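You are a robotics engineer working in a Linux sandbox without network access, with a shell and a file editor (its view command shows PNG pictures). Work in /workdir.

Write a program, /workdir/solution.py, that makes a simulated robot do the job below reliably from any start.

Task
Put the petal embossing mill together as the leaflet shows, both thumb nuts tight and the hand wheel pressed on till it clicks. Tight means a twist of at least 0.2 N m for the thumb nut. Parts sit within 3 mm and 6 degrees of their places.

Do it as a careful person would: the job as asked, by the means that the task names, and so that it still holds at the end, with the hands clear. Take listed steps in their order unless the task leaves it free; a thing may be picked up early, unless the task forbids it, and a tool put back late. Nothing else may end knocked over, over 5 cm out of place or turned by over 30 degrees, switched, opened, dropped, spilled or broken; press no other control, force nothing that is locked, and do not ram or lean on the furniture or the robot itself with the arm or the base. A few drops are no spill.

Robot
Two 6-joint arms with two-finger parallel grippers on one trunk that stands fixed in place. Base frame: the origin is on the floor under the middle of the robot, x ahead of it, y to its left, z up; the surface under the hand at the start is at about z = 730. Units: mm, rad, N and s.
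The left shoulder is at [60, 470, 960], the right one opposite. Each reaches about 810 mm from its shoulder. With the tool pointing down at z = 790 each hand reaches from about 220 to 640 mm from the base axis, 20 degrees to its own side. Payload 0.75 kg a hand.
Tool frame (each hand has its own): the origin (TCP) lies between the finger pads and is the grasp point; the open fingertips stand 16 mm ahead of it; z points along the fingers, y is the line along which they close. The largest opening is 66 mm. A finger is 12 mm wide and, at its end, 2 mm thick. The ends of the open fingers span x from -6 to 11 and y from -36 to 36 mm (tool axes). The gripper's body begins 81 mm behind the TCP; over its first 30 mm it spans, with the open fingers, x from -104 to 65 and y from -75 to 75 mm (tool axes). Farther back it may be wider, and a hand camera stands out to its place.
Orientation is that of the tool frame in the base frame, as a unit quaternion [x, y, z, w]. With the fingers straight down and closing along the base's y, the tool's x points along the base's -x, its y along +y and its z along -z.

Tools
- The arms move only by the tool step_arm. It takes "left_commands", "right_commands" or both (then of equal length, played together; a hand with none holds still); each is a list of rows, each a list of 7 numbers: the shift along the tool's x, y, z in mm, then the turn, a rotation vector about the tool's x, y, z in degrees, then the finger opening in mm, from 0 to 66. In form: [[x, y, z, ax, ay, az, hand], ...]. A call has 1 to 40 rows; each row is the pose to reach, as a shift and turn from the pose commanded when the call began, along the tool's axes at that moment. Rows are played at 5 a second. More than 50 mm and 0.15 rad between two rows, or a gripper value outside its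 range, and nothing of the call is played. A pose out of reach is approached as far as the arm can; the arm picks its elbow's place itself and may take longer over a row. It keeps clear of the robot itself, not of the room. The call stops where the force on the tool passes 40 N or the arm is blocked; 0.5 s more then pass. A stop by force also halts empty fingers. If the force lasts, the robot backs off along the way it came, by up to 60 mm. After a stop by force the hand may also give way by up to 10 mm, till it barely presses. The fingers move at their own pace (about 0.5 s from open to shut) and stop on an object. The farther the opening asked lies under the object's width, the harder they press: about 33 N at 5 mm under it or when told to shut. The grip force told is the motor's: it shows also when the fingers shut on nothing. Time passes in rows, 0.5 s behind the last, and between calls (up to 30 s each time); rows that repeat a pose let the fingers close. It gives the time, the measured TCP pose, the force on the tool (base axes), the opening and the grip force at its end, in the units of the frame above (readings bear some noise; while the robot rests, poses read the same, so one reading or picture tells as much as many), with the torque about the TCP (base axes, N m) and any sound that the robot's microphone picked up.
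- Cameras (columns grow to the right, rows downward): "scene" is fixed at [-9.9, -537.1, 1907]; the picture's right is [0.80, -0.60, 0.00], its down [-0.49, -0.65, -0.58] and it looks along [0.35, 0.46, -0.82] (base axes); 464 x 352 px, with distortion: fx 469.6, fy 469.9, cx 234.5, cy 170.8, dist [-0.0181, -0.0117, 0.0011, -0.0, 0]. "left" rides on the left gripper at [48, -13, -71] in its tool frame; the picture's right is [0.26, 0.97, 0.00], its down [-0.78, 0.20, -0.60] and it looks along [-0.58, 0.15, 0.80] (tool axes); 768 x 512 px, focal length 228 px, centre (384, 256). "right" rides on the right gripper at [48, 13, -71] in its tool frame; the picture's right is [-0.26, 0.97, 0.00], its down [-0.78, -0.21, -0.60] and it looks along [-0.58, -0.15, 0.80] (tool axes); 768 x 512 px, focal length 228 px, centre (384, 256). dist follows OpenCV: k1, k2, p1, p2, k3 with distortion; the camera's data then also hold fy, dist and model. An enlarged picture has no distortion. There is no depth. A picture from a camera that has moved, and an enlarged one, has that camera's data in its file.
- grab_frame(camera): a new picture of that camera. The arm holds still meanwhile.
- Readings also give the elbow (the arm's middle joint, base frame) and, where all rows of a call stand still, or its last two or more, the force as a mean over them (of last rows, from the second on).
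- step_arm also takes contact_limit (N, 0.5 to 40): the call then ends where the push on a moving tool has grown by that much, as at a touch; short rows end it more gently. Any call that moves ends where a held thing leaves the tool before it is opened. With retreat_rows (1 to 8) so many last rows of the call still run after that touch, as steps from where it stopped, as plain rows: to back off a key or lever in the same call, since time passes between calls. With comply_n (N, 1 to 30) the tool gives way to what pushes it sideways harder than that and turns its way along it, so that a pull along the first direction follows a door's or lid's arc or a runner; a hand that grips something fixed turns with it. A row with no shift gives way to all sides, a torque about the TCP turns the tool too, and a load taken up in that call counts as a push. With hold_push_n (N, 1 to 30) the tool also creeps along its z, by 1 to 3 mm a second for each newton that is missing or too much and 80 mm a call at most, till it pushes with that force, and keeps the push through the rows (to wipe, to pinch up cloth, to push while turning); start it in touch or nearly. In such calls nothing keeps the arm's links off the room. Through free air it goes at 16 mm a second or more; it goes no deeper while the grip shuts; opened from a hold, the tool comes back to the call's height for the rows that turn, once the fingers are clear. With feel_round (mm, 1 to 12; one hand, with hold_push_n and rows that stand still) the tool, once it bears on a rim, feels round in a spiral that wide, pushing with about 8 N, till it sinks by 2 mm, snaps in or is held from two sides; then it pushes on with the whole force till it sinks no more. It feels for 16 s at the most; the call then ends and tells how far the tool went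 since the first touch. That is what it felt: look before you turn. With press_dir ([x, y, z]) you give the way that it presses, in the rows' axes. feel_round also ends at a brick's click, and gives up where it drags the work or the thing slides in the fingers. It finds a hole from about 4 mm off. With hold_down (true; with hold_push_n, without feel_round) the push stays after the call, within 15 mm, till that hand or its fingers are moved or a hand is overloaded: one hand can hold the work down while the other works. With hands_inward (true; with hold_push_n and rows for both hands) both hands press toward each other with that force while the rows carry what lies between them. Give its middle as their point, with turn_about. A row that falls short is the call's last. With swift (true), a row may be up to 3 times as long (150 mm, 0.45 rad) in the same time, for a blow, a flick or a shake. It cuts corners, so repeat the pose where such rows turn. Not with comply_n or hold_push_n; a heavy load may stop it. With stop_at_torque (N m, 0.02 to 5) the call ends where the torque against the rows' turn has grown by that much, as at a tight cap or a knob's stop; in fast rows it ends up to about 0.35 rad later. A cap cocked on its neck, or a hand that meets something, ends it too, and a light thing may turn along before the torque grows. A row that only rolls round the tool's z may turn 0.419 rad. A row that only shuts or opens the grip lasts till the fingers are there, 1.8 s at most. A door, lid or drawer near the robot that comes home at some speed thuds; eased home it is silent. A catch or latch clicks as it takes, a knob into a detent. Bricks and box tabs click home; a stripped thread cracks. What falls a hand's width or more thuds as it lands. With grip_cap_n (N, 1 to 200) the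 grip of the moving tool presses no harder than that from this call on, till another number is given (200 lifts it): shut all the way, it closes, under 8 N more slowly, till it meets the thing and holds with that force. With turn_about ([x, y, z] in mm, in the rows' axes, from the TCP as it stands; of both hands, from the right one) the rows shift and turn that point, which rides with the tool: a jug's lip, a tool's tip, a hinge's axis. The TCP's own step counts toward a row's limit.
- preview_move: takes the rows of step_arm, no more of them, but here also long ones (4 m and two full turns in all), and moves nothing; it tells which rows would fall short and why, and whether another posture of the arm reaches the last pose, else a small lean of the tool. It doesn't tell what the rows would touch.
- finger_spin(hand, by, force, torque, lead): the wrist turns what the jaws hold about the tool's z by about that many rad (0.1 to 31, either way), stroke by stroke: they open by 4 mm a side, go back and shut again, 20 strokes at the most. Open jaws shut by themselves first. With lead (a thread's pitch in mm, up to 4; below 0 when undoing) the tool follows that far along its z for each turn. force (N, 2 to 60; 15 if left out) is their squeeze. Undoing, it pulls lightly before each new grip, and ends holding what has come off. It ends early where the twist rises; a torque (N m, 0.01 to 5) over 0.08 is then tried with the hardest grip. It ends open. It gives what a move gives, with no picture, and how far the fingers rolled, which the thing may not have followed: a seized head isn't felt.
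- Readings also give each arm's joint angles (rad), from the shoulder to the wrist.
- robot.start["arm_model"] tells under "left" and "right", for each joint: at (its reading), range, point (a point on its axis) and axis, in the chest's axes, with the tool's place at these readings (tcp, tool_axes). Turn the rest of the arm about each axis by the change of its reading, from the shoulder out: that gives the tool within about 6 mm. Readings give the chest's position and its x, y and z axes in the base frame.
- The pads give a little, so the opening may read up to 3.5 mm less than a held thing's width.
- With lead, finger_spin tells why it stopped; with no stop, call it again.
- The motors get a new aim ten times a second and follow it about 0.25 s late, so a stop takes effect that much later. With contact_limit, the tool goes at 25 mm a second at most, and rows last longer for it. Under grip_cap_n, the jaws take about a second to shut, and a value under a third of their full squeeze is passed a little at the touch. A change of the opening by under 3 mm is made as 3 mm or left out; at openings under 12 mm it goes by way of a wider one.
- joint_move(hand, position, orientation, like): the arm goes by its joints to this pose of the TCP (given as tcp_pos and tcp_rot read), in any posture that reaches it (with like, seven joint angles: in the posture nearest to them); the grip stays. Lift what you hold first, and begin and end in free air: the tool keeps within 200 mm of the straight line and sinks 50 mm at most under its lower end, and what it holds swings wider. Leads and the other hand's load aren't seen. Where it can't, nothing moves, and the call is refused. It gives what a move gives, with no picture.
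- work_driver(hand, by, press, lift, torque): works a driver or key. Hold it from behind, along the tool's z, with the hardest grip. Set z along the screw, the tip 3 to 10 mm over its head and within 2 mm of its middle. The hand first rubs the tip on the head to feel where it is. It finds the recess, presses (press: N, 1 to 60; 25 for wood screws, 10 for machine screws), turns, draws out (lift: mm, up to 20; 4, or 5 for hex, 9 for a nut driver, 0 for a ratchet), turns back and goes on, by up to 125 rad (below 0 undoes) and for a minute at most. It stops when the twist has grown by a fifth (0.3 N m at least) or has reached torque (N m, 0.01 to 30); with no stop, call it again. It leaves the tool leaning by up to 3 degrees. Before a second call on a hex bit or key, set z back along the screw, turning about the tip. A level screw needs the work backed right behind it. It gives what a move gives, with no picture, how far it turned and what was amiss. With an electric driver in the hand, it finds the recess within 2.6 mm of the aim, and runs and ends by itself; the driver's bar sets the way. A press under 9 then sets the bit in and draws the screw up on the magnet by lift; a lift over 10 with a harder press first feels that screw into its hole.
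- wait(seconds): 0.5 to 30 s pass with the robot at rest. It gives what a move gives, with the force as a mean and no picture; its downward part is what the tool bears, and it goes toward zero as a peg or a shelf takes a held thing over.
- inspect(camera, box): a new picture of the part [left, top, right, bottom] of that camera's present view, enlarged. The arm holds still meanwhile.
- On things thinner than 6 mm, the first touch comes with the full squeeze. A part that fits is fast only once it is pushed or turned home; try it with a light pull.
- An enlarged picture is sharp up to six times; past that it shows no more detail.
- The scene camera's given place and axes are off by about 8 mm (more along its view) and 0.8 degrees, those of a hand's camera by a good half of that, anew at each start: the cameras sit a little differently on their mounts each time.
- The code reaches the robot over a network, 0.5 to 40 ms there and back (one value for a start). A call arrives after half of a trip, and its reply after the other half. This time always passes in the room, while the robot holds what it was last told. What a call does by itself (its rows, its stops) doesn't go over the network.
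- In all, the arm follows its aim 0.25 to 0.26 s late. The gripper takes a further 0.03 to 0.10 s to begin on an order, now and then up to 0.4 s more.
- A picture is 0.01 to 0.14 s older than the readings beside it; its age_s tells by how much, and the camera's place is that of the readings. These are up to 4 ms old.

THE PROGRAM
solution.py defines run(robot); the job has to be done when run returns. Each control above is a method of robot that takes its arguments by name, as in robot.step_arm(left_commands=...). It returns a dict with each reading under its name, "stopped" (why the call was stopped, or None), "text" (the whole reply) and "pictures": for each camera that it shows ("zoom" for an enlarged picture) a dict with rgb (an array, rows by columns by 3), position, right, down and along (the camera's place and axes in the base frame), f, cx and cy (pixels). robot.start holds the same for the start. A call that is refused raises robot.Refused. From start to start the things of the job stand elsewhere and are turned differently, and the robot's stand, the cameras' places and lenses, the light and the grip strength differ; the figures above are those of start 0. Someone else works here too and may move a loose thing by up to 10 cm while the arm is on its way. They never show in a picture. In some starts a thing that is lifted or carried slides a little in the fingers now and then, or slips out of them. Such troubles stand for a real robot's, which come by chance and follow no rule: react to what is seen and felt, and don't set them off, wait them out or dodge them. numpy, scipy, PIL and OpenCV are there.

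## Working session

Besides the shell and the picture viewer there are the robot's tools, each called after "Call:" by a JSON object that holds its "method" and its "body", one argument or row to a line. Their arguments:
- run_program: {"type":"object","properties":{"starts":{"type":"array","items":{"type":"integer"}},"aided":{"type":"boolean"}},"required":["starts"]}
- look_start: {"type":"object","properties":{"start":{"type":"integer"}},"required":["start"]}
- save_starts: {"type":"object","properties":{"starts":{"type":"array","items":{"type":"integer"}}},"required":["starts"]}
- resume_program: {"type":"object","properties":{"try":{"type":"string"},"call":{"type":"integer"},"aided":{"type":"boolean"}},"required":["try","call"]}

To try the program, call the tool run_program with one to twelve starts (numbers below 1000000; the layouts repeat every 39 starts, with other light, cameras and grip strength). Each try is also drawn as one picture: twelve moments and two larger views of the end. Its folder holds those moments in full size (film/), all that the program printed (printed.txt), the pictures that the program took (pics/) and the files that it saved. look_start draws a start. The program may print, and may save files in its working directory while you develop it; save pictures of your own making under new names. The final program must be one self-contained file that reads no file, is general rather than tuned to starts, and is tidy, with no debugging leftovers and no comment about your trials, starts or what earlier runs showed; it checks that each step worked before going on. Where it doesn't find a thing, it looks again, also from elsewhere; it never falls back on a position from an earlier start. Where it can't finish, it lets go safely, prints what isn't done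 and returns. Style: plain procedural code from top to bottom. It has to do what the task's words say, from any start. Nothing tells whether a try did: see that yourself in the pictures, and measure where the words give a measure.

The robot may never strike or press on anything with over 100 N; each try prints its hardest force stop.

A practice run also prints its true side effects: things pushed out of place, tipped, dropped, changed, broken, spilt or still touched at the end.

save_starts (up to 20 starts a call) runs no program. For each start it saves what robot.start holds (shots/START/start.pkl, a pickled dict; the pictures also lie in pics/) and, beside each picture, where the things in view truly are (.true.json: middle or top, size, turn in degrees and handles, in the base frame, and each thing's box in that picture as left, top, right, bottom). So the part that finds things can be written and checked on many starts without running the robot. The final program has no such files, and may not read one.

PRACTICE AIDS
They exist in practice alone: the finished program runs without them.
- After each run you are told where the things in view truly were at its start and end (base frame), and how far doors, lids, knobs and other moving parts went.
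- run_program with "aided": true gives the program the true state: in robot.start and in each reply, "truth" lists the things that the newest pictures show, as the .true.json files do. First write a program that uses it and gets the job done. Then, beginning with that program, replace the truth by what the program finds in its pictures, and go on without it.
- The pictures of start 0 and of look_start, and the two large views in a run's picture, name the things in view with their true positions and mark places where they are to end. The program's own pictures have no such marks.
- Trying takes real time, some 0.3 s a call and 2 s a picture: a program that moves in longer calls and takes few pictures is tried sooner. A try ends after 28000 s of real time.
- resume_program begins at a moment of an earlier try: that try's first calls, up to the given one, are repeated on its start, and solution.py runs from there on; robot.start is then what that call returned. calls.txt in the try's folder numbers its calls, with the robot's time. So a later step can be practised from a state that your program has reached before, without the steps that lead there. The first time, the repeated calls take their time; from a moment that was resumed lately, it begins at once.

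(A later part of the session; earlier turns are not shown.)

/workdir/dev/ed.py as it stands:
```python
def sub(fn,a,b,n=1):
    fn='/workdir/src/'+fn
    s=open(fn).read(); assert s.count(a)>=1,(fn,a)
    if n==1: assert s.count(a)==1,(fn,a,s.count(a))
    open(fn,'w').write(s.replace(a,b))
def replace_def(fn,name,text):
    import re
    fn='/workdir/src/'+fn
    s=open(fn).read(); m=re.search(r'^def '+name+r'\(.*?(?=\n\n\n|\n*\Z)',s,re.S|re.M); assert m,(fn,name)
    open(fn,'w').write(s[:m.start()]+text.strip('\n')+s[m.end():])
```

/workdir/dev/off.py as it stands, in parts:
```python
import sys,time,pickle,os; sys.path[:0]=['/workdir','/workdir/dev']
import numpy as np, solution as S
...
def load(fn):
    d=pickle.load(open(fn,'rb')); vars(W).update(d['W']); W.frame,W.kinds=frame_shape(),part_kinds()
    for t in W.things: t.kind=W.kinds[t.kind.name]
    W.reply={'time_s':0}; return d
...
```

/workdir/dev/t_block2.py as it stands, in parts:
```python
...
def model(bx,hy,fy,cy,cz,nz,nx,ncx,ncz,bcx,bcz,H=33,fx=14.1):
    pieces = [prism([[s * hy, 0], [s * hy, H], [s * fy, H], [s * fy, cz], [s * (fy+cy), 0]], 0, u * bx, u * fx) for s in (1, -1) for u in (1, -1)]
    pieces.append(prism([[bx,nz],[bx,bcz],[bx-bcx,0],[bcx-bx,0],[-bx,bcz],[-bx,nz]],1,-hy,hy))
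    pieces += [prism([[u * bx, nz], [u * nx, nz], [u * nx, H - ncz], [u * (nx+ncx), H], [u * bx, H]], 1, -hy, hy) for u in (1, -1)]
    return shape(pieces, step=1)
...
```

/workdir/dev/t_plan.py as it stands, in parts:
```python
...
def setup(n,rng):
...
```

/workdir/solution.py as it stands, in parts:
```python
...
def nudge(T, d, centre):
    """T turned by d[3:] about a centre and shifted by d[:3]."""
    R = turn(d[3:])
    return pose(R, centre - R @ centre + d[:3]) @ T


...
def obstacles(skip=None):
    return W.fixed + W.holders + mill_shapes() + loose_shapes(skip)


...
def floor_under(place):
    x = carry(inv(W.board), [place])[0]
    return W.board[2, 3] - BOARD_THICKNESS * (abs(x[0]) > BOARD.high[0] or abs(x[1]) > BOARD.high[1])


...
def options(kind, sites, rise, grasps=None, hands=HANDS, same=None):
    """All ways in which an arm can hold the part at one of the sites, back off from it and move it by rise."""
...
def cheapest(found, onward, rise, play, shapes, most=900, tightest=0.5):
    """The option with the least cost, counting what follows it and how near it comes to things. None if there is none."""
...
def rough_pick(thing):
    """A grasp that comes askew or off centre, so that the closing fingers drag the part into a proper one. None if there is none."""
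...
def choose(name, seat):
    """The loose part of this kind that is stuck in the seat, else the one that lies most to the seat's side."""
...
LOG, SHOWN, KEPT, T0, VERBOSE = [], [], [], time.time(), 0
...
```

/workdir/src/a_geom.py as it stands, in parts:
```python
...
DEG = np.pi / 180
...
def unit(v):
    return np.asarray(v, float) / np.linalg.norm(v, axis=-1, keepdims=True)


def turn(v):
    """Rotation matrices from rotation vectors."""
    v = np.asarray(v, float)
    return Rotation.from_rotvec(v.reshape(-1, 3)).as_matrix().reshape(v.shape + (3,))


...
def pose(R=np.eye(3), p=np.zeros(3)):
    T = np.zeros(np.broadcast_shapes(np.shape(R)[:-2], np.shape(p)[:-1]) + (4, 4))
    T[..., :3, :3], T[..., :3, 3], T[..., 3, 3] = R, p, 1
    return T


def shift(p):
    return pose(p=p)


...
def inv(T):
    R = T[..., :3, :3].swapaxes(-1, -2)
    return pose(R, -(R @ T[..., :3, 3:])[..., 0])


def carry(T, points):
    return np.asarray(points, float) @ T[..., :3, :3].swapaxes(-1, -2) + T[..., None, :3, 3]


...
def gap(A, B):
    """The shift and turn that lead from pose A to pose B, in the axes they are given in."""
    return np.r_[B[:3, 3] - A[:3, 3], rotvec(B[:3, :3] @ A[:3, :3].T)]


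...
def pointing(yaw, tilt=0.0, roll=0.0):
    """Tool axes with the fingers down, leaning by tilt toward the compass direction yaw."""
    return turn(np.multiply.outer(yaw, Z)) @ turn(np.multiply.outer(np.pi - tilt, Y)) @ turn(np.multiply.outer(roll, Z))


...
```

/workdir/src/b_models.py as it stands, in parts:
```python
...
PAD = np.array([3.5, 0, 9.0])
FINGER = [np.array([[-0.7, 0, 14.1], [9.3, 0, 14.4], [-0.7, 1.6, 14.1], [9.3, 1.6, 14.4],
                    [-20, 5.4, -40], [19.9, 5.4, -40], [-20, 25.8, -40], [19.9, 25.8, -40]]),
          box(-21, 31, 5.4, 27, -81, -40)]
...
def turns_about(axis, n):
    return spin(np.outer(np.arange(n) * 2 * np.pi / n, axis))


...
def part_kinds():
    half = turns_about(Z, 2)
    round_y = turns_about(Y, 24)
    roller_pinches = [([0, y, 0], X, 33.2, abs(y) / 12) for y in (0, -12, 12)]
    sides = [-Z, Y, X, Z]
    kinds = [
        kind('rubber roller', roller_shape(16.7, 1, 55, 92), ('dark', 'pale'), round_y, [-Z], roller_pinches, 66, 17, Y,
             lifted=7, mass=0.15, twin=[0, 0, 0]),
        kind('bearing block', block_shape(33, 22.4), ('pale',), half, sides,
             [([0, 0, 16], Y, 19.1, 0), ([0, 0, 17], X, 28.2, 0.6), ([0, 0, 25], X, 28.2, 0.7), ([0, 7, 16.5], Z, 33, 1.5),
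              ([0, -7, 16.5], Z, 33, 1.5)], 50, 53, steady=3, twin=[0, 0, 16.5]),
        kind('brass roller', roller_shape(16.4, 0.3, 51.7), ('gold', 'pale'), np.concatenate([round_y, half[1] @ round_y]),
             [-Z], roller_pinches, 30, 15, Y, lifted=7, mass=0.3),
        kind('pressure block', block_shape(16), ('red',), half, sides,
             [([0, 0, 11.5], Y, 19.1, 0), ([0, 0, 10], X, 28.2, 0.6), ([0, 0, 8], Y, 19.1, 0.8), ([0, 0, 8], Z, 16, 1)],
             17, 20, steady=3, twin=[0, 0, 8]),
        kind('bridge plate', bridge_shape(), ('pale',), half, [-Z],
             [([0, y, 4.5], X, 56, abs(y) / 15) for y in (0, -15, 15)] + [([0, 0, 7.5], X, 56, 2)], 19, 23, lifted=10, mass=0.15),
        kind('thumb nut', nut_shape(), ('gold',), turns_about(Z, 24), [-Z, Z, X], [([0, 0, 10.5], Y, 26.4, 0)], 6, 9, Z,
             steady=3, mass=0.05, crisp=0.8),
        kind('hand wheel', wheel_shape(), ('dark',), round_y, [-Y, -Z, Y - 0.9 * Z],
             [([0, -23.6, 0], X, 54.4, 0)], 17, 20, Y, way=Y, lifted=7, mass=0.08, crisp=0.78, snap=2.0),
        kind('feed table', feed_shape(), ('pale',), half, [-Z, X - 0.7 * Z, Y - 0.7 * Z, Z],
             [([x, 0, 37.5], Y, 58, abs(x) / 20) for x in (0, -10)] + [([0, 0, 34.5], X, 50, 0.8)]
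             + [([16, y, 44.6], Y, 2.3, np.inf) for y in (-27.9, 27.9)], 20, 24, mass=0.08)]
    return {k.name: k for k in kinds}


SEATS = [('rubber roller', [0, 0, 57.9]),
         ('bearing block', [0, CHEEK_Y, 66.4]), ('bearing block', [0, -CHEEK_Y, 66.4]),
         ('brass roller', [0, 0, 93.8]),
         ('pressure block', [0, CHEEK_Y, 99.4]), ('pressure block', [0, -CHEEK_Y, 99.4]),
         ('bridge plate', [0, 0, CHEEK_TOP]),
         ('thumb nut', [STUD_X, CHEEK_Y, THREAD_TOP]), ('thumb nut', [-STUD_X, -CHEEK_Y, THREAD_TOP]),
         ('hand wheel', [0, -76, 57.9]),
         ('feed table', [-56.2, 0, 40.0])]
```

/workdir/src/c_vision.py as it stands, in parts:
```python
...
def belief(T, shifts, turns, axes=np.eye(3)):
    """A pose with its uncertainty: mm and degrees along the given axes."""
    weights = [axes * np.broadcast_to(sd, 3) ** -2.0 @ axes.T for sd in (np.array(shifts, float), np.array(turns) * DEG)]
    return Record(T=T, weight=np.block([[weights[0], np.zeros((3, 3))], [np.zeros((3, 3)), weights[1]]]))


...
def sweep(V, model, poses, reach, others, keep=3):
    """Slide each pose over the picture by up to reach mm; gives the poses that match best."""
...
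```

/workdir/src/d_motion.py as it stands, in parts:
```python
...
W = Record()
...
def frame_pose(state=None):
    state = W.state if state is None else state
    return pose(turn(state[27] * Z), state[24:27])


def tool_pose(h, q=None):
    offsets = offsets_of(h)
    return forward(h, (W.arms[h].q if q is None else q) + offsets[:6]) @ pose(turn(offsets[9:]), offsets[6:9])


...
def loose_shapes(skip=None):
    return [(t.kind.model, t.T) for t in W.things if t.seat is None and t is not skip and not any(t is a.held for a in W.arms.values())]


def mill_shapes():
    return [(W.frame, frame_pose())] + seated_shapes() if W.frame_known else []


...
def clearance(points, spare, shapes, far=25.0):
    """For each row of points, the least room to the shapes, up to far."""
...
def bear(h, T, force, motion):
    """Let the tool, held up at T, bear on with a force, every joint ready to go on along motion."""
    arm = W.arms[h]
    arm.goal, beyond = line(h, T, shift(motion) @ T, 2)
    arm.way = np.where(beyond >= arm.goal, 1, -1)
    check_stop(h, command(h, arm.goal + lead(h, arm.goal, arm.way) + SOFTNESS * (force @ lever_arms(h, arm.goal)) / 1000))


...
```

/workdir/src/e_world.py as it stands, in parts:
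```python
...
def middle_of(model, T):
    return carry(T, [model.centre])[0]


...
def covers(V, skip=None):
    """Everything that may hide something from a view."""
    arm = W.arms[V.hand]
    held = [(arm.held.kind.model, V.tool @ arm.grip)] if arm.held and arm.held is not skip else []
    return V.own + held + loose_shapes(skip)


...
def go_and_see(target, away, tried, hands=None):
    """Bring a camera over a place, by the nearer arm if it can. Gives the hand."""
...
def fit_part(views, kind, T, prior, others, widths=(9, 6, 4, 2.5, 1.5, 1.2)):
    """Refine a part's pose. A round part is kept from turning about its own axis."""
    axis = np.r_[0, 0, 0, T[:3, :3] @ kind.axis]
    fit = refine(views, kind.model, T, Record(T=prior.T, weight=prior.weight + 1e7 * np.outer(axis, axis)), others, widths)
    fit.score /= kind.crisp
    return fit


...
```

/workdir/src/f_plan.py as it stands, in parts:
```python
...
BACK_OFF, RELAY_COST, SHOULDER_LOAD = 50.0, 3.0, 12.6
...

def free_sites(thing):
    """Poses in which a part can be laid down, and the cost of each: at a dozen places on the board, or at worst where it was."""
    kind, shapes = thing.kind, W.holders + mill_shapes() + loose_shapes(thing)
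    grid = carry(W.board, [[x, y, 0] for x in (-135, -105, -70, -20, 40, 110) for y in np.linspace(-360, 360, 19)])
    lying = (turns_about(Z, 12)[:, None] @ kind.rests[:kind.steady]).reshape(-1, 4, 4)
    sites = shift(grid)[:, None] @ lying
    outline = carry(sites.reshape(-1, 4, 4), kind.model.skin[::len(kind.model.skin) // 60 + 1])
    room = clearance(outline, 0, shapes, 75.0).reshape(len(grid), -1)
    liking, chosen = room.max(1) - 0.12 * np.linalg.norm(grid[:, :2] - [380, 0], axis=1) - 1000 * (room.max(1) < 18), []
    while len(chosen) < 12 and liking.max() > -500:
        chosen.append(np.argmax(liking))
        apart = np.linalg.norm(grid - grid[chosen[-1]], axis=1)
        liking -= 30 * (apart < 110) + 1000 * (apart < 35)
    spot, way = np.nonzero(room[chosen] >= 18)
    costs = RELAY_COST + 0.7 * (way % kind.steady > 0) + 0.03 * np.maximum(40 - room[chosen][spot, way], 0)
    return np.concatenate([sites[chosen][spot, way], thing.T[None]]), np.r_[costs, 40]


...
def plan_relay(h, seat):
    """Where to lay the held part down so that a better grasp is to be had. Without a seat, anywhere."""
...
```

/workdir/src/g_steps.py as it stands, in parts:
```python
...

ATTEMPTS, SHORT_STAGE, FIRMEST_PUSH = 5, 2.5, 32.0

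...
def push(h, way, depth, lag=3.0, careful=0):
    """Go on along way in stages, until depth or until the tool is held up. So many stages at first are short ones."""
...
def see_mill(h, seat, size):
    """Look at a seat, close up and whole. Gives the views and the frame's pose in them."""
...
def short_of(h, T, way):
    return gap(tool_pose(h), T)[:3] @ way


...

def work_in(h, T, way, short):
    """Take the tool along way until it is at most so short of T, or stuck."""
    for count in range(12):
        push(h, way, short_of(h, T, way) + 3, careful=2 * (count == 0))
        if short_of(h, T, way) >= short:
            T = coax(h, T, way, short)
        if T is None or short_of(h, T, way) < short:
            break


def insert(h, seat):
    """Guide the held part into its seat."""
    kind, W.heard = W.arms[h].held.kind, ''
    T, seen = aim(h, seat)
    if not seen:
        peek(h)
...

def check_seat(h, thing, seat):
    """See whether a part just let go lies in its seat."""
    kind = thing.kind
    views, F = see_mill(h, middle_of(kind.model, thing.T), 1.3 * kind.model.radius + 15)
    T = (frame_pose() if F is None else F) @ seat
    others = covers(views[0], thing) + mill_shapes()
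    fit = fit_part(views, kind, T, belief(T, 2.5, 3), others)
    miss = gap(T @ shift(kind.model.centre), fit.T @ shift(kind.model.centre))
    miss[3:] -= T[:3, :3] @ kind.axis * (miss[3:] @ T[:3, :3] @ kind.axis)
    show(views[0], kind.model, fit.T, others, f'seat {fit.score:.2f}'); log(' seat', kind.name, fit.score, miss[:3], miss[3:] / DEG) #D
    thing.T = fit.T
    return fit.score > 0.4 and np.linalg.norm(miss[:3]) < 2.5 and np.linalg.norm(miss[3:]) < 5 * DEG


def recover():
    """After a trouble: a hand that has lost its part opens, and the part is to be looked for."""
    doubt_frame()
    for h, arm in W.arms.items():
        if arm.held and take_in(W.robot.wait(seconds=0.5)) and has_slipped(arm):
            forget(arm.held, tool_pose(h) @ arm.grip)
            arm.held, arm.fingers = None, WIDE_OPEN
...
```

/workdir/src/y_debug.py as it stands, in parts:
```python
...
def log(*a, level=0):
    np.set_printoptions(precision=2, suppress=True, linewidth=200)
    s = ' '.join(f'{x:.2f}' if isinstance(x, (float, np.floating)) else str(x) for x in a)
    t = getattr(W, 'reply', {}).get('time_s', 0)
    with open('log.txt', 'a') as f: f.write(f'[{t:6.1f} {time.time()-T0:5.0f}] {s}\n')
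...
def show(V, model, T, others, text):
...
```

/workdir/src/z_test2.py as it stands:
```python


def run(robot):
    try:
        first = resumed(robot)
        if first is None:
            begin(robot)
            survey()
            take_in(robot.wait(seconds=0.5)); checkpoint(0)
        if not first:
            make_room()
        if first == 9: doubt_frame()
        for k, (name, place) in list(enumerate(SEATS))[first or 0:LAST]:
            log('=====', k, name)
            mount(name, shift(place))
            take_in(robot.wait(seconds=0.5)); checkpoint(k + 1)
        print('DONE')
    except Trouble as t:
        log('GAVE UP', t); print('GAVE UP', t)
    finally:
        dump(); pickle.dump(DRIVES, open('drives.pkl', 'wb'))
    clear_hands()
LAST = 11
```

```bash
cd /workdir; cat > /tmp/e1.py <<'E'
import sys; sys.path.insert(0,'/workdir/dev')
from ed import *
sub('b_models.py',"crisp=0.78, snap=2.0)","crisp=0.78, snap=3.5)")
sub('b_models.py',"('hand wheel', [0, -76, 57.9])","('hand wheel', [0, -76, 58.8])")
replace_def('g_steps.py','coax','''
def coax(h, T, way, short, firm):
    """Bear on a part that is held up on its way to T and urge it to every side in turn.

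    Gives T, if firm moved to where the part has found its guide, or None if it stays stuck.
    """
    enough, found = max(short_of(h, T, way) - 3, short), None
    for k in range(12):
        side = (k > 0) * (1.2 + 0.15 * k) * turn(2.4 * k * way) @ unit(np.cross(way, X))
        bear(h, shift(side - short_of(h, T, way) * way) @ T, (5 if firm else 3.5) * way + firm * side, way + side / 2)
        log('   coax', k, 'side', side, 'left', gap(tool_pose(h), T)[:3], gap(tool_pose(h), T)[3:] / DEG, 'force', W.arms[h].force) #D
        if short_of(h, T, way) < enough:
            T = found = shift(0.7 * firm * np.cross(way, np.cross(gap(T, tool_pose(h))[:3], way))) @ T
            break
    bear(h, shift(-short_of(h, T, way) * way) @ T, 0 * way, way)
    return found
''')
replace_def('g_steps.py','work_in','''
def work_in(h, T, way, short):
    """Take the tool along way until it is at most so short of T, or stuck. A part that goes in level tips easily, so it is spared."""
    firm = way[2] < -0.5
    for count in range(12):
        depth = short_of(h, T, way) + 3
        if firm:
            push(h, way, depth, careful=2 * (count == 0))
        else:
            push(h, way, depth - short, 2.0, int((depth - short) / SHORT_STAGE))
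        if short_of(h, T, way) >= short:
            T = coax(h, T, way, short, firm)
        if T is None or short_of(h, T, way) < short:
            break
''')
replace_def('g_steps.py','check_seat','''
def check_seat(h, thing, seat):
    """See whether a part just let go lies in its seat. If it does not seem to, look once more from elsewhere."""
    kind = thing.kind
    for again in (False, True):
        if again:
            go_and_see(middle_of(kind.model, thing.T), 190, [(h, W.arms[h].q)], [h])
        views, F = see_mill(h, middle_of(kind.model, thing.T), 1.3 * kind.model.radius + 15)
        T = (frame_pose() if F is None else F) @ seat
        others = covers(views[0], thing) + mill_shapes()
        fits = [fit_part(views, kind, U, belief(U, 2.5, 3), others) for U in [T] + sweep(views[0], kind.model, [T], 6, others, 2)]
        fit = max(fits, key=lambda f: f.evidence + 0.1 * abs(f.evidence) * (f is fits[0]))
        miss = gap(T @ shift(kind.model.centre), fit.T @ shift(kind.model.centre))
        miss[3:] -= T[:3, :3] @ kind.axis * (miss[3:] @ T[:3, :3] @ kind.axis)
        show(views[0], kind.model, fit.T, others, f'seat {fit.score:.2f}'); log(' seat', kind.name, fit.score, miss[:3], miss[3:] / DEG, fit is fits[0], F is not None) #D
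        thing.T = fit.T
        if fit.score > 0.4 and np.linalg.norm(miss[:3]) < 3 + kind.snap / 2 and np.linalg.norm(miss[3:]) < 6 * DEG:
            return True
    return False
''')
replace_def('f_plan.py','free_sites','''
def hanging(arm):
    """The pose of a held part under an upright hand, when part or fingers touch the plane z = 0."""
    T = pose(pointing(0.0)) @ arm.grip
    low = min(carry(T, arm.held.kind.model.corners)[:, 2].min(), -FINGER[0][:, 2].max())
    return shift(-middle_of(arm.held.kind.model, T) * [1, 1, 0] - low * Z) @ T


def free_sites(thing):
    """Poses in which a part can be laid down at a dozen places on the board, and the cost of each.

    At worst it is let go just as it hangs in the fingers, or where it was.
    """
    kind, shapes = thing.kind, W.holders + mill_shapes() + loose_shapes(thing)
    grid = carry(W.board, [[x, y, 0] for x in (-135, -105, -70, -20, 40, 110) for y in np.linspace(-360, 360, 19)])
    rests = np.array(list(kind.rests[:kind.steady]) + [hanging(arm) for arm in W.arms.values() if arm.held is thing])
    dislike = np.r_[0, np.full(kind.steady - 1, 0.7), 25]
    sites = shift(grid)[:, None] @ (turns_about(Z, 12)[:, None] @ rests).reshape(-1, 4, 4)
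    outline = carry(sites.reshape(-1, 4, 4), kind.model.skin[::len(kind.model.skin) // 60 + 1])
    room = clearance(outline, 0, shapes, 75.0).reshape(len(grid), -1)
    liking, chosen = room.max(1) - 0.12 * np.linalg.norm(grid[:, :2] - [380, 0], axis=1) - 1000 * (room.max(1) < 18), []
    while len(chosen) < 12 and liking.max() > -500:
        chosen.append(np.argmax(liking))
        apart = np.linalg.norm(grid - grid[chosen[-1]], axis=1)
        liking -= 30 * (apart < 110) + 1000 * (apart < 35)
    spot, way = np.nonzero(room[chosen] >= 18)
    costs = RELAY_COST + dislike[way % len(rests)] + 0.03 * np.maximum(40 - room[chosen][spot, way], 0)
    return np.concatenate([sites[chosen][spot, way], thing.T[None]]), np.r_[costs, 40]
''')
sub('g_steps.py',"ATTEMPTS, SHORT_STAGE, FIRMEST_PUSH = 5,","ATTEMPTS, SHORT_STAGE, FIRMEST_PUSH = 6,")
E
python /tmp/e1.py && ./build.sh z_test2.py && cat > dev/t_r4.py <<'E'
from off import *
d=load('/workdir/runs/029_start4/state.pkl')
h='left'; print(W.arms[h].held.kind.name, inv(W.arms[h].grip)@shift(PAD))
t0=time.time(); r=plan_relay(h,shift(SEATS[4][1])); print(r.T, r.cost, time.time()-t0)
E
cd dev; python t_r4.py
```

```text
2029 ../solution.py
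pressure block [[ 0.95 -0.03 -0.32 -2.87]
 [ 0.32  0.02  0.95  5.34]
 [-0.02 -1.    0.02  8.1 ]
 [ 0.    0.    0.    1.  ]]
relay plan 35.20 [363.89  24.77 752.98] up [ 0.32 -0.95 -0.02]
[[ -0.87   0.5    0.   363.94]
 [  0.5    0.87   0.    15.58]
 [ -0.    -0.    -1.   758.81]
 [  0.     0.     0.     1.  ]] 35.203394470077846 1.5113511085510254
```

```bash
cd /workdir; cat > dev/t_mc.py <<'E'
from t_plan import *
S.log=lambda *a,**k:None
def sample(seed):
    rng=np.random.default_rng(seed); n=seed%20; setup(n,None)
    k=int(rng.choice([1,2,4,5,7,8,10])); name,place=SEATS[k]; S.missing=lambda n:0
    for nm,pl in SEATS[:k]:
        if not any(t.kind.name==nm and t.seat is None for t in W.things): W.things.append(Record(kind=W.kinds[nm],T=None,seat=shift(pl))); continue
        t=choose(nm,shift(pl)); t.seat=shift(pl)
    if not any(t.kind.name==name and t.seat is None for t in W.things): return None
    th=choose(name,shift(place)); c=middle_of(th.kind.model,th.T); T0=th.T
    for _ in range(50):
        a,r=rng.uniform(0,6.283),rng.uniform(40,100); d=np.r_[r*np.cos(a),r*np.sin(a),0]
        d[2]=floor_under(c+d)-floor_under(c)
        T=nudge(T0,np.r_[d,0,0,rng.uniform(-25,25)*DEG],c)
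        x=carry(inv(W.board),[c+d])[0]
        if clearance(carry(T[None],th.kind.model.skin),0,W.holders+mill_shapes()+loose_shapes(th)+W.leaflet)[0]>8 and abs(x[0])<160 and abs(x[1])<400: break
    else: return None
    th.T=T; return th,k
if __name__=='__main__':
  for seed in range(int(sys.argv[1]),int(sys.argv[2])):
    s=sample(seed)
    if s is None: continue
    th,k=s; t0=time.time()
    c=cheapest(options(th.kind,th.T[None],30*Z),0,30*Z,12,obstacles(th)); res='proper'
    if c is None:
        c=rough_pick(th); res='FAIL' if c is None else 'rough %.1f'%c.cost
    p=middle_of(th.kind.model,th.T)
    print(seed,th.kind.name,p.round(),'rel',(p-frame_pose()[:3,3])[:2].round(),res,'%.0fs'%(time.time()-t0),flush=True)
E
cp solution.py dev/sol_030.py; cd dev; nohup python t_mc.py 0 600 > /tmp/mc.txt 2>&1 &
sleep 20; cat /tmp/mc.txt | head
```

```text
0 thumb nut [ 408. -363.  746.] rel [-152. -393.] proper 0s
1 pressure block [ 629. -261.  747.] rel [ 119. -341.] proper 0s
2 thumb nut [ 431. -102.  746.] rel [  21. -132.] proper 0s
3 thumb nut [492. -75. 746.] rel [ -18. -105.] proper 0s
4 thumb nut [501. 133. 746.] rel [ 91. -47.] proper 0s
5 thumb nut [554. 126. 746.] rel [94. 96.] proper 0s
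6 pressure block [ 558. -104.  747.] rel [  98. -134.] proper 0s
7 feed table [307. 122. 761.] rel [-153.   92.] proper 0s
8 thumb nut [264.  77. 746.] rel [-146.   47.] proper 0s
9 pressure block [569. 236. 747.] rel [109. 206.] proper 0s
```

Call:
{"method": "run_program", "body": {
  "starts": [6,7,8,9,12,13,15,17,4,19]
}}

```text
start 6: the program ran to its end; ended at 1219 s after 793 calls; force stops 0; side effects: none; picture: runs/030_start6/film.png
truly, at the start (base frame, mm): rubber roller middle [340.0, 311.0, 763.0], turned 126.0 degrees; brass vein roller middle [340.0, -260.0, 763.0], turned 166.0 degrees; bearing block middle [345.0, -43.0, 755.0], turned 105.0 degrees; pressure block middle [298.0, 101.0, 747.0], turned -39.0 degrees; bearing block middle [596.0, -194.0, 755.0], turned -19.0 degrees; pressure block middle [480.0, -98.0, 747.0], turned -179.0 degrees; bridge plate middle [520.0, 300.0, 753.0], turned -90.0 degrees; feed table middle [580.0, -265.0, 761.0], turned -75.0 degrees; thumb nut middle [391.0, -82.0, 746.0], turned -8.0 degrees; thumb nut middle [350.0, -363.0, 746.0], turned 24.0 degrees; hand wheel middle [500.0, -306.0, 773.0], turned 90.0 degrees; mill frame middle [446.0, 30.0, 806.0], turned -90.0 degrees; purple craft board middle [430.0, 30.0, 751.0], turned -90.0 degrees; embossing mill leaflet middle [772.0, 31.0, 863.0], turned -88.0 degrees
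truly, at the end (base frame, mm): rubber roller middle [463.0, 23.0, 797.0], turned 2.0 degrees; bearing block middle [465.0, -29.0, 822.0], turned -89.0 degrees; bridge plate middle [463.0, 32.0, 859.0], turned -89.0 degrees; feed table middle [406.0, 30.0, 801.0], turned -89.0 degrees; thumb nut middle [445.0, -30.0, 870.0], turned -159.0 degrees; hand wheel middle [465.0, -59.0, 797.0], turned 2.0 degrees; teal painting shirt middle [522.0, -729.0, 762.0], its own corners (two of the hem, then the upper outer ends) [[601.0, -724.0, 731.0], [529.0, -733.0, 731.0], [473.0, -631.0, 731.0], [577.0, -806.0, 731.0]], the middle of its top edge [438.0, -707.0, 735.0], 20% lying open
DONE

start 7: the program ran to its end; ended at 1121 s after 711 calls; force stops 0; side effects: none; picture: runs/030_start7/film.png
truly, at the start (base frame, mm): rubber roller middle [340.0, 310.0, 763.0], turned 124.0 degrees; brass vein roller middle [340.0, -260.0, 763.0], turned -173.0 degrees; bearing block middle [441.0, 380.0, 755.0], turned -82.0 degrees; pressure block middle [392.0, 235.0, 747.0], turned -61.0 degrees; bearing block middle [444.0, -100.0, 755.0], turned 45.0 degrees; pressure block middle [564.0, -294.0, 747.0], turned -130.0 degrees; bridge plate middle [520.0, 300.0, 753.0], turned -90.0 degrees; feed table middle [336.0, 34.0, 761.0], turned -9.0 degrees; thumb nut middle [280.0, 379.0, 746.0], turned 40.0 degrees; thumb nut middle [578.0, -197.0, 746.0], turned 38.0 degrees; hand wheel middle [500.0, -306.0, 773.0], turned 90.0 degrees; mill frame middle [446.0, 30.0, 806.0], turned -90.0 degrees; purple craft board middle [430.0, 30.0, 751.0], turned -90.0 degrees; embossing mill leaflet middle [742.0, -21.0, 863.0], turned -86.0 degrees
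truly, at the end (base frame, mm): rubber roller middle [460.0, 22.0, 797.0], turned 1.0 degrees; brass vein roller middle [460.0, 31.0, 833.0], turned 1.0 degrees; bearing block middle [459.0, 93.0, 822.0], turned -89.0 degrees; pressure block middle [460.0, 93.0, 846.0], turned 91.0 degrees; bearing block middle [461.0, -31.0, 822.0], turned -89.0 degrees; pressure block middle [461.0, -31.0, 846.0], turned 91.0 degrees; bridge plate middle [461.0, 31.0, 859.0], turned -89.0 degrees; feed table middle [405.0, 30.0, 801.0], turned 90.0 degrees; thumb nut middle [479.0, 93.0, 870.0], turned -165.0 degrees; thumb nut middle [442.0, -32.0, 870.0], turned 24.0 degrees; hand wheel middle [461.0, -61.0, 797.0], turned 1.0 degrees; teal painting shirt middle [522.0, -729.0, 762.0], its own corners (two of the hem, then the upper outer ends) [[601.0, -725.0, 731.0], [529.0, -733.0, 731.0], [473.0, -631.0, 731.0], [577.0, -806.0, 731.0]], the middle of its top edge [438.0, -707.0, 735.0], 20% lying open
DONE

start 8: the program ran to its end; ended at 1391 s after 610 calls; force stops 0; side effects: none; picture: runs/030_start8/film.png
truly, at the start (base frame, mm): rubber roller middle [290.0, 311.0, 763.0], turned 138.0 degrees; brass vein roller middle [290.0, -260.0, 763.0], turned -180.0 degrees; bearing block middle [541.0, 289.0, 755.0], turned 149.0 degrees; pressure block middle [330.0, 137.0, 747.0], turned -84.0 degrees; bearing block middle [509.0, -287.0, 755.0], turned -52.0 degrees; pressure block middle [241.0, -120.0, 747.0], turned 28.0 degrees; bridge plate middle [470.0, 300.0, 753.0], turned -90.0 degrees; feed table middle [487.0, -94.0, 761.0], turned -171.0 degrees; thumb nut middle [296.0, 44.0, 746.0], turned 155.0 degrees; thumb nut middle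 [513.0, 81.0, 746.0], turned 58.0 degrees; hand wheel middle [450.0, -306.0, 773.0], turned 90.0 degrees; mill frame middle [396.0, 30.0, 806.0], turned -90.0 degrees; purple craft board middle [380.0, 30.0, 751.0], turned -90.0 degrees; embossing mill leaflet middle [711.0, 29.0, 863.0], turned -85.0 degrees
truly, at the end (base frame, mm): rubber roller middle [410.0, 21.0, 797.0], turned 0.0 degrees; brass vein roller middle [410.0, 30.0, 833.0], turned 0.0 degrees; bearing block middle [410.0, 92.0, 822.0], turned 90.0 degrees; pressure block middle [410.0, 92.0, 846.0], turned -90.0 degrees; bearing block middle [410.0, -32.0, 822.0], turned -90.0 degrees; pressure block middle [433.0, -427.0, 738.0], turned 52.0 degrees; bridge plate middle [470.0, 300.0, 753.0], turned -90.0 degrees; feed table middle [487.0, -94.0, 761.0], turned -171.0 degrees; thumb nut middle [296.0, 44.0, 746.0], turned 155.0 degrees; thumb nut middle [513.0, 81.0, 746.0], turned 58.0 degrees; hand wheel middle [450.0, -306.0, 773.0], turned 90.0 degrees; teal painting shirt middle [472.0, -729.0, 762.0], its own corners (two of the hem, then the upper outer ends) [[551.0, -724.0, 731.0], [479.0, -733.0, 731.0], [423.0, -631.0, 731.0], [527.0, -806.0, 731.0]], the middle of its top edge [388.0, -707.0, 735.0], 20% lying open
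GAVE UP the pressure block is not where it was

start 9: the program ran to its end; ended at 1214 s after 770 calls; force stops 0; side effects: none; picture: runs/030_start9/film.png
truly, at the start (base frame, mm): rubber roller middle [340.0, 310.0, 763.0], turned 133.0 degrees; brass vein roller middle [340.0, -260.0, 763.0], turned 179.0 degrees; bearing block middle [278.0, 31.0, 755.0], turned 55.0 degrees; pressure block middle [586.0, 162.0, 747.0], turned -1.0 degrees; bearing block middle [490.0, 185.0, 755.0], turned -168.0 degrees; pressure block middle [347.0, 54.0, 747.0], turned 105.0 degrees; bridge plate middle [520.0, 300.0, 753.0], turned -90.0 degrees; feed table middle [542.0, -126.0, 761.0], turned 126.0 degrees; thumb nut middle [293.0, 191.0, 746.0], turned 139.0 degrees; thumb nut middle [575.0, -238.0, 746.0], turned -167.0 degrees; hand wheel middle [500.0, -306.0, 773.0], turned 90.0 degrees; mill frame middle [446.0, 30.0, 806.0], turned -90.0 degrees; purple craft board middle [430.0, 30.0, 751.0], turned -90.0 degrees
truly, at the end (base frame, mm): rubber roller middle [461.0, 20.0, 797.0], turned 0.0 degrees; brass vein roller middle [461.0, 30.0, 833.0], turned 0.0 degrees; bearing block middle [461.0, -32.0, 822.0], turned -90.0 degrees; pressure block middle [461.0, 92.0, 846.0], turned 90.0 degrees; bearing block middle [461.0, 92.0, 822.0], turned -90.0 degrees; pressure block middle [461.0, -32.0, 846.0], turned 90.0 degrees; bridge plate middle [461.0, 28.0, 859.0], turned 90.0 degrees; feed table middle [405.0, 29.0, 801.0], turned 90.0 degrees; thumb nut middle [480.0, 91.0, 870.0], turned 103.0 degrees; thumb nut middle [442.0, -33.0, 870.0], turned -170.0 degrees; hand wheel middle [461.0, -62.0, 797.0], turned 0.0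 degrees; teal painting shirt middle [522.0, -729.0, 762.0], its own corners (two of the hem, then the upper outer ends) [[601.0, -725.0, 731.0], [529.0, -733.0, 731.0], [473.0, -631.0, 731.0], [577.0, -806.0, 731.0]], the middle of its top edge [438.0, -707.0, 735.0], 20% lying open
DONE

start 12: the program ran to its end; ended at 1053 s after 658 calls; force stops 0; side effects: none; picture: runs/030_start12/film.png
truly, at the start (base frame, mm): rubber roller middle [290.0, 361.0, 763.0], turned 113.0 degrees; brass vein roller middle [290.0, -210.0, 763.0], turned 172.0 degrees; bearing block middle [337.0, 389.0, 755.0], turned -23.0 degrees; pressure block middle [259.0, 88.0, 747.0], turned 27.0 degrees; bearing block middle [273.0, -67.0, 755.0], turned 160.0 degrees; pressure block middle [291.0, 33.0, 747.0], turned 128.0 degrees; bridge plate middle [470.0, 350.0, 753.0], turned -90.0 degrees; feed table middle [371.0, -251.0, 761.0], turned -162.0 degrees; thumb nut middle [416.0, -47.0, 746.0], turned 151.0 degrees; thumb nut middle [216.0, 182.0, 746.0], turned 155.0 degrees; hand wheel middle [450.0, -256.0, 773.0], turned 90.0 degrees; mill frame middle [396.0, 80.0, 806.0], turned -90.0 degrees; purple craft board middle [380.0, 80.0, 751.0], turned -90.0 degrees; embossing mill leaflet middle [689.0, 57.0, 863.0], turned -94.0 degrees
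truly, at the end (base frame, mm): rubber roller middle [409.0, 71.0, 797.0], turned 1.0 degrees; brass vein roller middle [410.0, 80.0, 833.0], turned 1.0 degrees; bearing block middle [409.0, 141.0, 822.0], turned -89.0 degrees; pressure block middle [409.0, 141.0, 846.0], turned -89.0 degrees; bearing block middle [411.0, 17.0, 822.0], turned -89.0 degrees; pressure block middle [410.0, 17.0, 846.0], turned -89.0 degrees; bridge plate middle [410.0, 79.0, 859.0], turned -90.0 degrees; feed table middle [354.0, 79.0, 801.0], turned -89.0 degrees; thumb nut middle [392.0, 17.0, 870.0], turned 110.0 degrees; thumb nut middle [428.0, 142.0, 870.0], turned -104.0 degrees; hand wheel middle [411.0, -12.0, 797.0], turned 1.0 degrees; teal painting shirt middle [472.0, -679.0, 762.0], its own corners (two of the hem, then the upper outer ends) [[551.0, -674.0, 731.0], [479.0, -683.0, 731.0], [423.0, -581.0, 731.0], [527.0, -756.0, 731.0]], the middle of its top edge [388.0, -657.0, 735.0], 20% lying open; mill frame middle [396.0, 80.0, 806.0], turned -89.0 degrees
DONE

start 13: the program ran to its end; ended at 540 s after 414 calls; force stops 0; side effects: none; picture: runs/030_start13/film.png
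truly, at the start (base frame, mm): rubber roller middle [390.0, 310.0, 763.0], turned 114.0 degrees; brass vein roller middle [390.0, -260.0, 763.0], turned -166.0 degrees; pressure block middle [596.0, 191.0, 747.0], turned -130.0 degrees; bearing block middle [456.0, 218.0, 755.0], turned -58.0 degrees; pressure block middle [539.0, -121.0, 747.0], turned 41.0 degrees; bridge plate middle [570.0, 300.0, 753.0], turned -90.0 degrees; feed table middle [313.0, -186.0, 761.0], turned -162.0 degrees; thumb nut middle [509.0, 326.0, 746.0], turned 115.0 degrees; thumb nut middle [384.0, 165.0, 746.0], turned -24.0 degrees; hand wheel middle [550.0, -306.0, 773.0], turned 90.0 degrees; mill frame middle [496.0, 30.0, 806.0], turned -90.0 degrees; purple craft board middle [480.0, 30.0, 751.0], turned -90.0 degrees
truly, at the end (base frame, mm): rubber roller middle [510.0, 20.0, 797.0], turned 0.0 degrees; brass vein roller middle [511.0, 31.0, 833.0], turned 0.0 degrees; bearing block middle [510.0, -32.0, 822.0], turned -90.0 degrees; pressure block middle [510.0, 92.0, 846.0], turned -90.0 degrees; bearing block middle [510.0, 92.0, 822.0], turned -90.0 degrees; pressure block middle [510.0, -32.0, 846.0], turned 90.0 degrees; bridge plate middle [595.0, 246.0, 750.0], turned -92.0 degrees; feed table middle [313.0, -186.0, 761.0], turned -162.0 degrees; thumb nut middle [509.0, 326.0, 746.0], turned 115.0 degrees; thumb nut middle [384.0, 165.0, 746.0], turned -23.0 degrees; hand wheel middle [550.0, -306.0, 773.0], turned 90.0 degrees; teal painting shirt middle [572.0, -729.0, 762.0], its own corners (two of the hem, then the upper outer ends) [[651.0, -725.0, 731.0], [579.0, -733.0, 731.0], [523.0, -631.0, 731.0], [627.0, -806.0, 731.0]], the middle of its top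 edge [488.0, -707.0, 735.0], 20% lying open
GAVE UP there is no way to take the bridge plate

start 15: the program ran to its end; ended at 1164 s after 722 calls; force stops 0; side effects: none; picture: runs/030_start15/film.png
truly, at the start (base frame, mm): rubber roller middle [340.0, 310.0, 763.0], turned 139.0 degrees; brass vein roller middle [340.0, -260.0, 763.0], turned 175.0 degrees; bearing block middle [617.0, 282.0, 751.0], turned -71.0 degrees; pressure block middle [450.0, 379.0, 747.0], turned -18.0 degrees; bearing block middle [284.0, -31.0, 755.0], turned 119.0 degrees; pressure block middle [301.0, 62.0, 747.0], turned -170.0 degrees; bridge plate middle [520.0, 300.0, 753.0], turned -90.0 degrees; feed table middle [596.0, -300.0, 761.0], turned -132.0 degrees; thumb nut middle [589.0, 132.0, 746.0], turned 110.0 degrees; thumb nut middle [436.0, -284.0, 746.0], turned 71.0 degrees; hand wheel middle [500.0, -306.0, 773.0], turned 90.0 degrees; mill frame middle [446.0, 30.0, 806.0], turned -90.0 degrees; purple craft board middle [430.0, 30.0, 751.0], turned -90.0 degrees
truly, at the end (base frame, mm): rubber roller middle [460.0, 21.0, 797.0], turned 0.0 degrees; brass vein roller middle [460.0, 30.0, 833.0], turned 0.0 degrees; bearing block middle [460.0, 91.0, 822.0], turned -90.0 degrees; pressure block middle [460.0, 91.0, 846.0], turned 90.0 degrees; bearing block middle [460.0, -32.0, 822.0], turned -90.0 degrees; pressure block middle [459.0, -32.0, 846.0], turned 90.0 degrees; bridge plate middle [459.0, 28.0, 859.0], turned 90.0 degrees; feed table middle [404.0, 30.0, 801.0], turned -90.0 degrees; thumb nut middle [479.0, 91.0, 870.0], turned 81.0 degrees; hand wheel middle [459.0, -62.0, 797.0], turned 0.0 degrees; teal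 painting shirt middle [522.0, -729.0, 762.0], its own corners (two of the hem, then the upper outer ends) [[601.0, -725.0, 731.0], [529.0, -733.0, 731.0], [473.0, -631.0, 731.0], [577.0, -806.0, 731.0]], the middle of its top edge [438.0, -707.0, 735.0], 20% lying open
DONE

start 17: the program ran to its end; ended at 1239 s after 839 calls; force stops 0; side effects: none; picture: runs/030_start17/film.png
truly, at the start (base frame, mm): rubber roller middle [340.0, 310.0, 763.0], turned 100.0 degrees; brass vein roller middle [340.0, -260.0, 763.0], turned -156.0 degrees; bearing block middle [347.0, 118.0, 755.0], turned -11.0 degrees; pressure block middle [388.0, 152.0, 747.0], turned 40.0 degrees; bearing block middle [375.0, -85.0, 755.0], turned 142.0 degrees; pressure block middle [273.0, -137.0, 747.0], turned -7.0 degrees; bridge plate middle [520.0, 300.0, 753.0], turned -90.0 degrees; feed table middle [289.0, 54.0, 761.0], turned -102.0 degrees; thumb nut middle [418.0, 264.0, 746.0], turned 103.0 degrees; thumb nut middle [286.0, -73.0, 746.0], turned 50.0 degrees; hand wheel middle [500.0, -306.0, 773.0], turned 90.0 degrees; mill frame middle [446.0, 30.0, 806.0], turned -90.0 degrees; purple craft board middle [430.0, 30.0, 751.0], turned -90.0 degrees
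truly, at the end (base frame, mm): rubber roller middle [466.0, 21.0, 797.0], turned 3.0 degrees; brass vein roller middle [466.0, 31.0, 833.0], turned 3.0 degrees; bearing block middle [462.0, 92.0, 822.0], turned -87.0 degrees; pressure block middle [462.0, 92.0, 846.0], turned -87.0 degrees; bearing block middle [469.0, -32.0, 822.0], turned 93.0 degrees; pressure block middle [469.0, -32.0, 846.0], turned 93.0 degrees; bridge plate middle [466.0, 31.0, 859.0], turned 93.0 degrees; feed table middle [409.0, 26.0, 801.0], turned 93.0 degrees; thumb nut middle [481.0, 93.0, 870.0], turned -145.0 degrees; thumb nut middle [449.0, -33.0, 870.0], turned -160.0 degrees; hand wheel middle [470.0, -61.0, 797.0], turned 3.0 degrees; teal painting shirt middle [522.0, -729.0, 762.0], its own corners (two of the hem, then the upper outer ends) [[601.0, -725.0, 731.0], [529.0, -733.0, 731.0], [473.0, -631.0, 731.0], [577.0, -806.0, 731.0]], the middle of its top edge [438.0, -707.0, 735.0], 20% lying open
DONE

start 4: the program ran to its end; ended at 1246 s after 799 calls; force stops 0; side effects: none; picture: runs/030_start4/film.png
truly, at the start (base frame, mm): rubber roller middle [290.0, 460.0, 763.0], turned 140.0 degrees; brass vein roller middle [290.0, -110.0, 763.0], turned 179.0 degrees; bearing block middle [526.0, 237.0, 755.0], turned 0.0 degrees; pressure block middle [190.0, 175.0, 739.0], turned 139.0 degrees; bearing block middle [287.0, 191.0, 755.0], turned -123.0 degrees; pressure block middle [350.0, -114.0, 747.0], turned 93.0 degrees; bridge plate middle [470.0, 450.0, 753.0], turned -90.0 degrees; feed table middle [505.0, -59.0, 761.0], turned 178.0 degrees; thumb nut middle [525.0, 174.0, 746.0], turned -45.0 degrees; thumb nut middle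 [366.0, 296.0, 746.0], turned -71.0 degrees; hand wheel middle [450.0, -156.0, 773.0], turned 90.0 degrees; mill frame middle [396.0, 180.0, 806.0], turned -90.0 degrees; purple craft board middle [380.0, 180.0, 751.0], turned -90.0 degrees; embossing mill leaflet middle [699.0, 97.0, 863.0], turned -97.0 degrees
truly, at the end (base frame, mm): rubber roller middle [410.0, 171.0, 797.0], turned 0.0 degrees; brass vein roller middle [410.0, 179.0, 833.0], turned 0.0 degrees; bearing block middle [410.0, 241.0, 822.0], turned 90.0 degrees; pressure block middle [410.0, 241.0, 846.0], turned 90.0 degrees; bearing block middle [411.0, 117.0, 822.0], turned -90.0 degrees; pressure block middle [410.0, 117.0, 846.0], turned 90.0 degrees; bridge plate middle [410.0, 179.0, 859.0], turned -90.0 degrees; feed table middle [354.0, 179.0, 801.0], turned -90.0 degrees; thumb nut middle [392.0, 117.0, 870.0], turned -103.0 degrees; thumb nut middle [429.0, 242.0, 870.0], turned 124.0 degrees; hand wheel middle [410.0, 88.0, 797.0], turned 0.0 degrees; teal painting shirt middle [472.0, -579.0, 762.0], its own corners (two of the hem, then the upper outer ends) [[551.0, -575.0, 731.0], [479.0, -583.0, 731.0], [423.0, -481.0, 731.0], [527.0, -656.0, 731.0]], the middle of its top edge [388.0, -557.0, 735.0], 20% lying open; mill frame middle [396.0, 180.0, 806.0], turned -90.0 degrees; purple craft board middle [381.0, 179.0, 751.0], turned -90.0 degrees
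DONE

start 19: the program ran to its end; ended at 1160 s after 753 calls; force stops 0; side effects: none; picture: runs/030_start19/film.png
truly, at the start (base frame, mm): rubber roller middle [390.0, 460.0, 763.0], turned 119.0 degrees; brass vein roller middle [390.0, -110.0, 763.0], turned 175.0 degrees; bearing block middle [359.0, 231.0, 755.0], turned 23.0 degrees; pressure block middle [507.0, 424.0, 747.0], turned -77.0 degrees; bearing block middle [583.0, 297.0, 755.0], turned 128.0 degrees; pressure block middle [302.0, 143.0, 744.0], turned 98.0 degrees; bridge plate middle [570.0, 450.0, 753.0], turned -90.0 degrees; feed table middle [641.0, -165.0, 761.0], turned -94.0 degrees; thumb nut middle [336.0, 433.0, 746.0], turned -84.0 degrees; thumb nut middle [312.0, -62.0, 746.0], turned -17.0 degrees; hand wheel middle [550.0, -156.0, 773.0], turned 90.0 degrees; mill frame middle [496.0, 180.0, 806.0], turned -90.0 degrees; purple craft board middle [480.0, 180.0, 751.0], turned -90.0 degrees
truly, at the end (base frame, mm): rubber roller middle [511.0, 170.0, 797.0], turned 0.0 degrees; brass vein roller middle [510.0, 178.0, 833.0], turned 180.0 degrees; bearing block middle [511.0, 117.0, 822.0], turned 90.0 degrees; pressure block middle [511.0, 241.0, 846.0], turned -90.0 degrees; bearing block middle [511.0, 241.0, 822.0], turned 90.0 degrees; bridge plate middle [512.0, 178.0, 859.0], turned -90.0 degrees; feed table middle [455.0, 179.0, 801.0], turned 90.0 degrees; thumb nut middle [530.0, 241.0, 870.0], turned -132.0 degrees; thumb nut middle [492.0, 117.0, 870.0], turned -23.0 degrees; hand wheel middle [511.0, 88.0, 797.0], turned 0.0 degrees; teal painting shirt middle [572.0, -579.0, 762.0], its own corners (two of the hem, then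 the upper outer ends) [[651.0, -575.0, 731.0], [579.0, -583.0, 731.0], [523.0, -481.0, 731.0], [627.0, -656.0, 731.0]], the middle of its top edge [488.0, -557.0, 735.0], 20% lying open; mill frame middle [497.0, 179.0, 806.0], turned -90.0 degrees; purple craft board middle [481.0, 179.0, 751.0], turned -90.0 degrees
DONE
```

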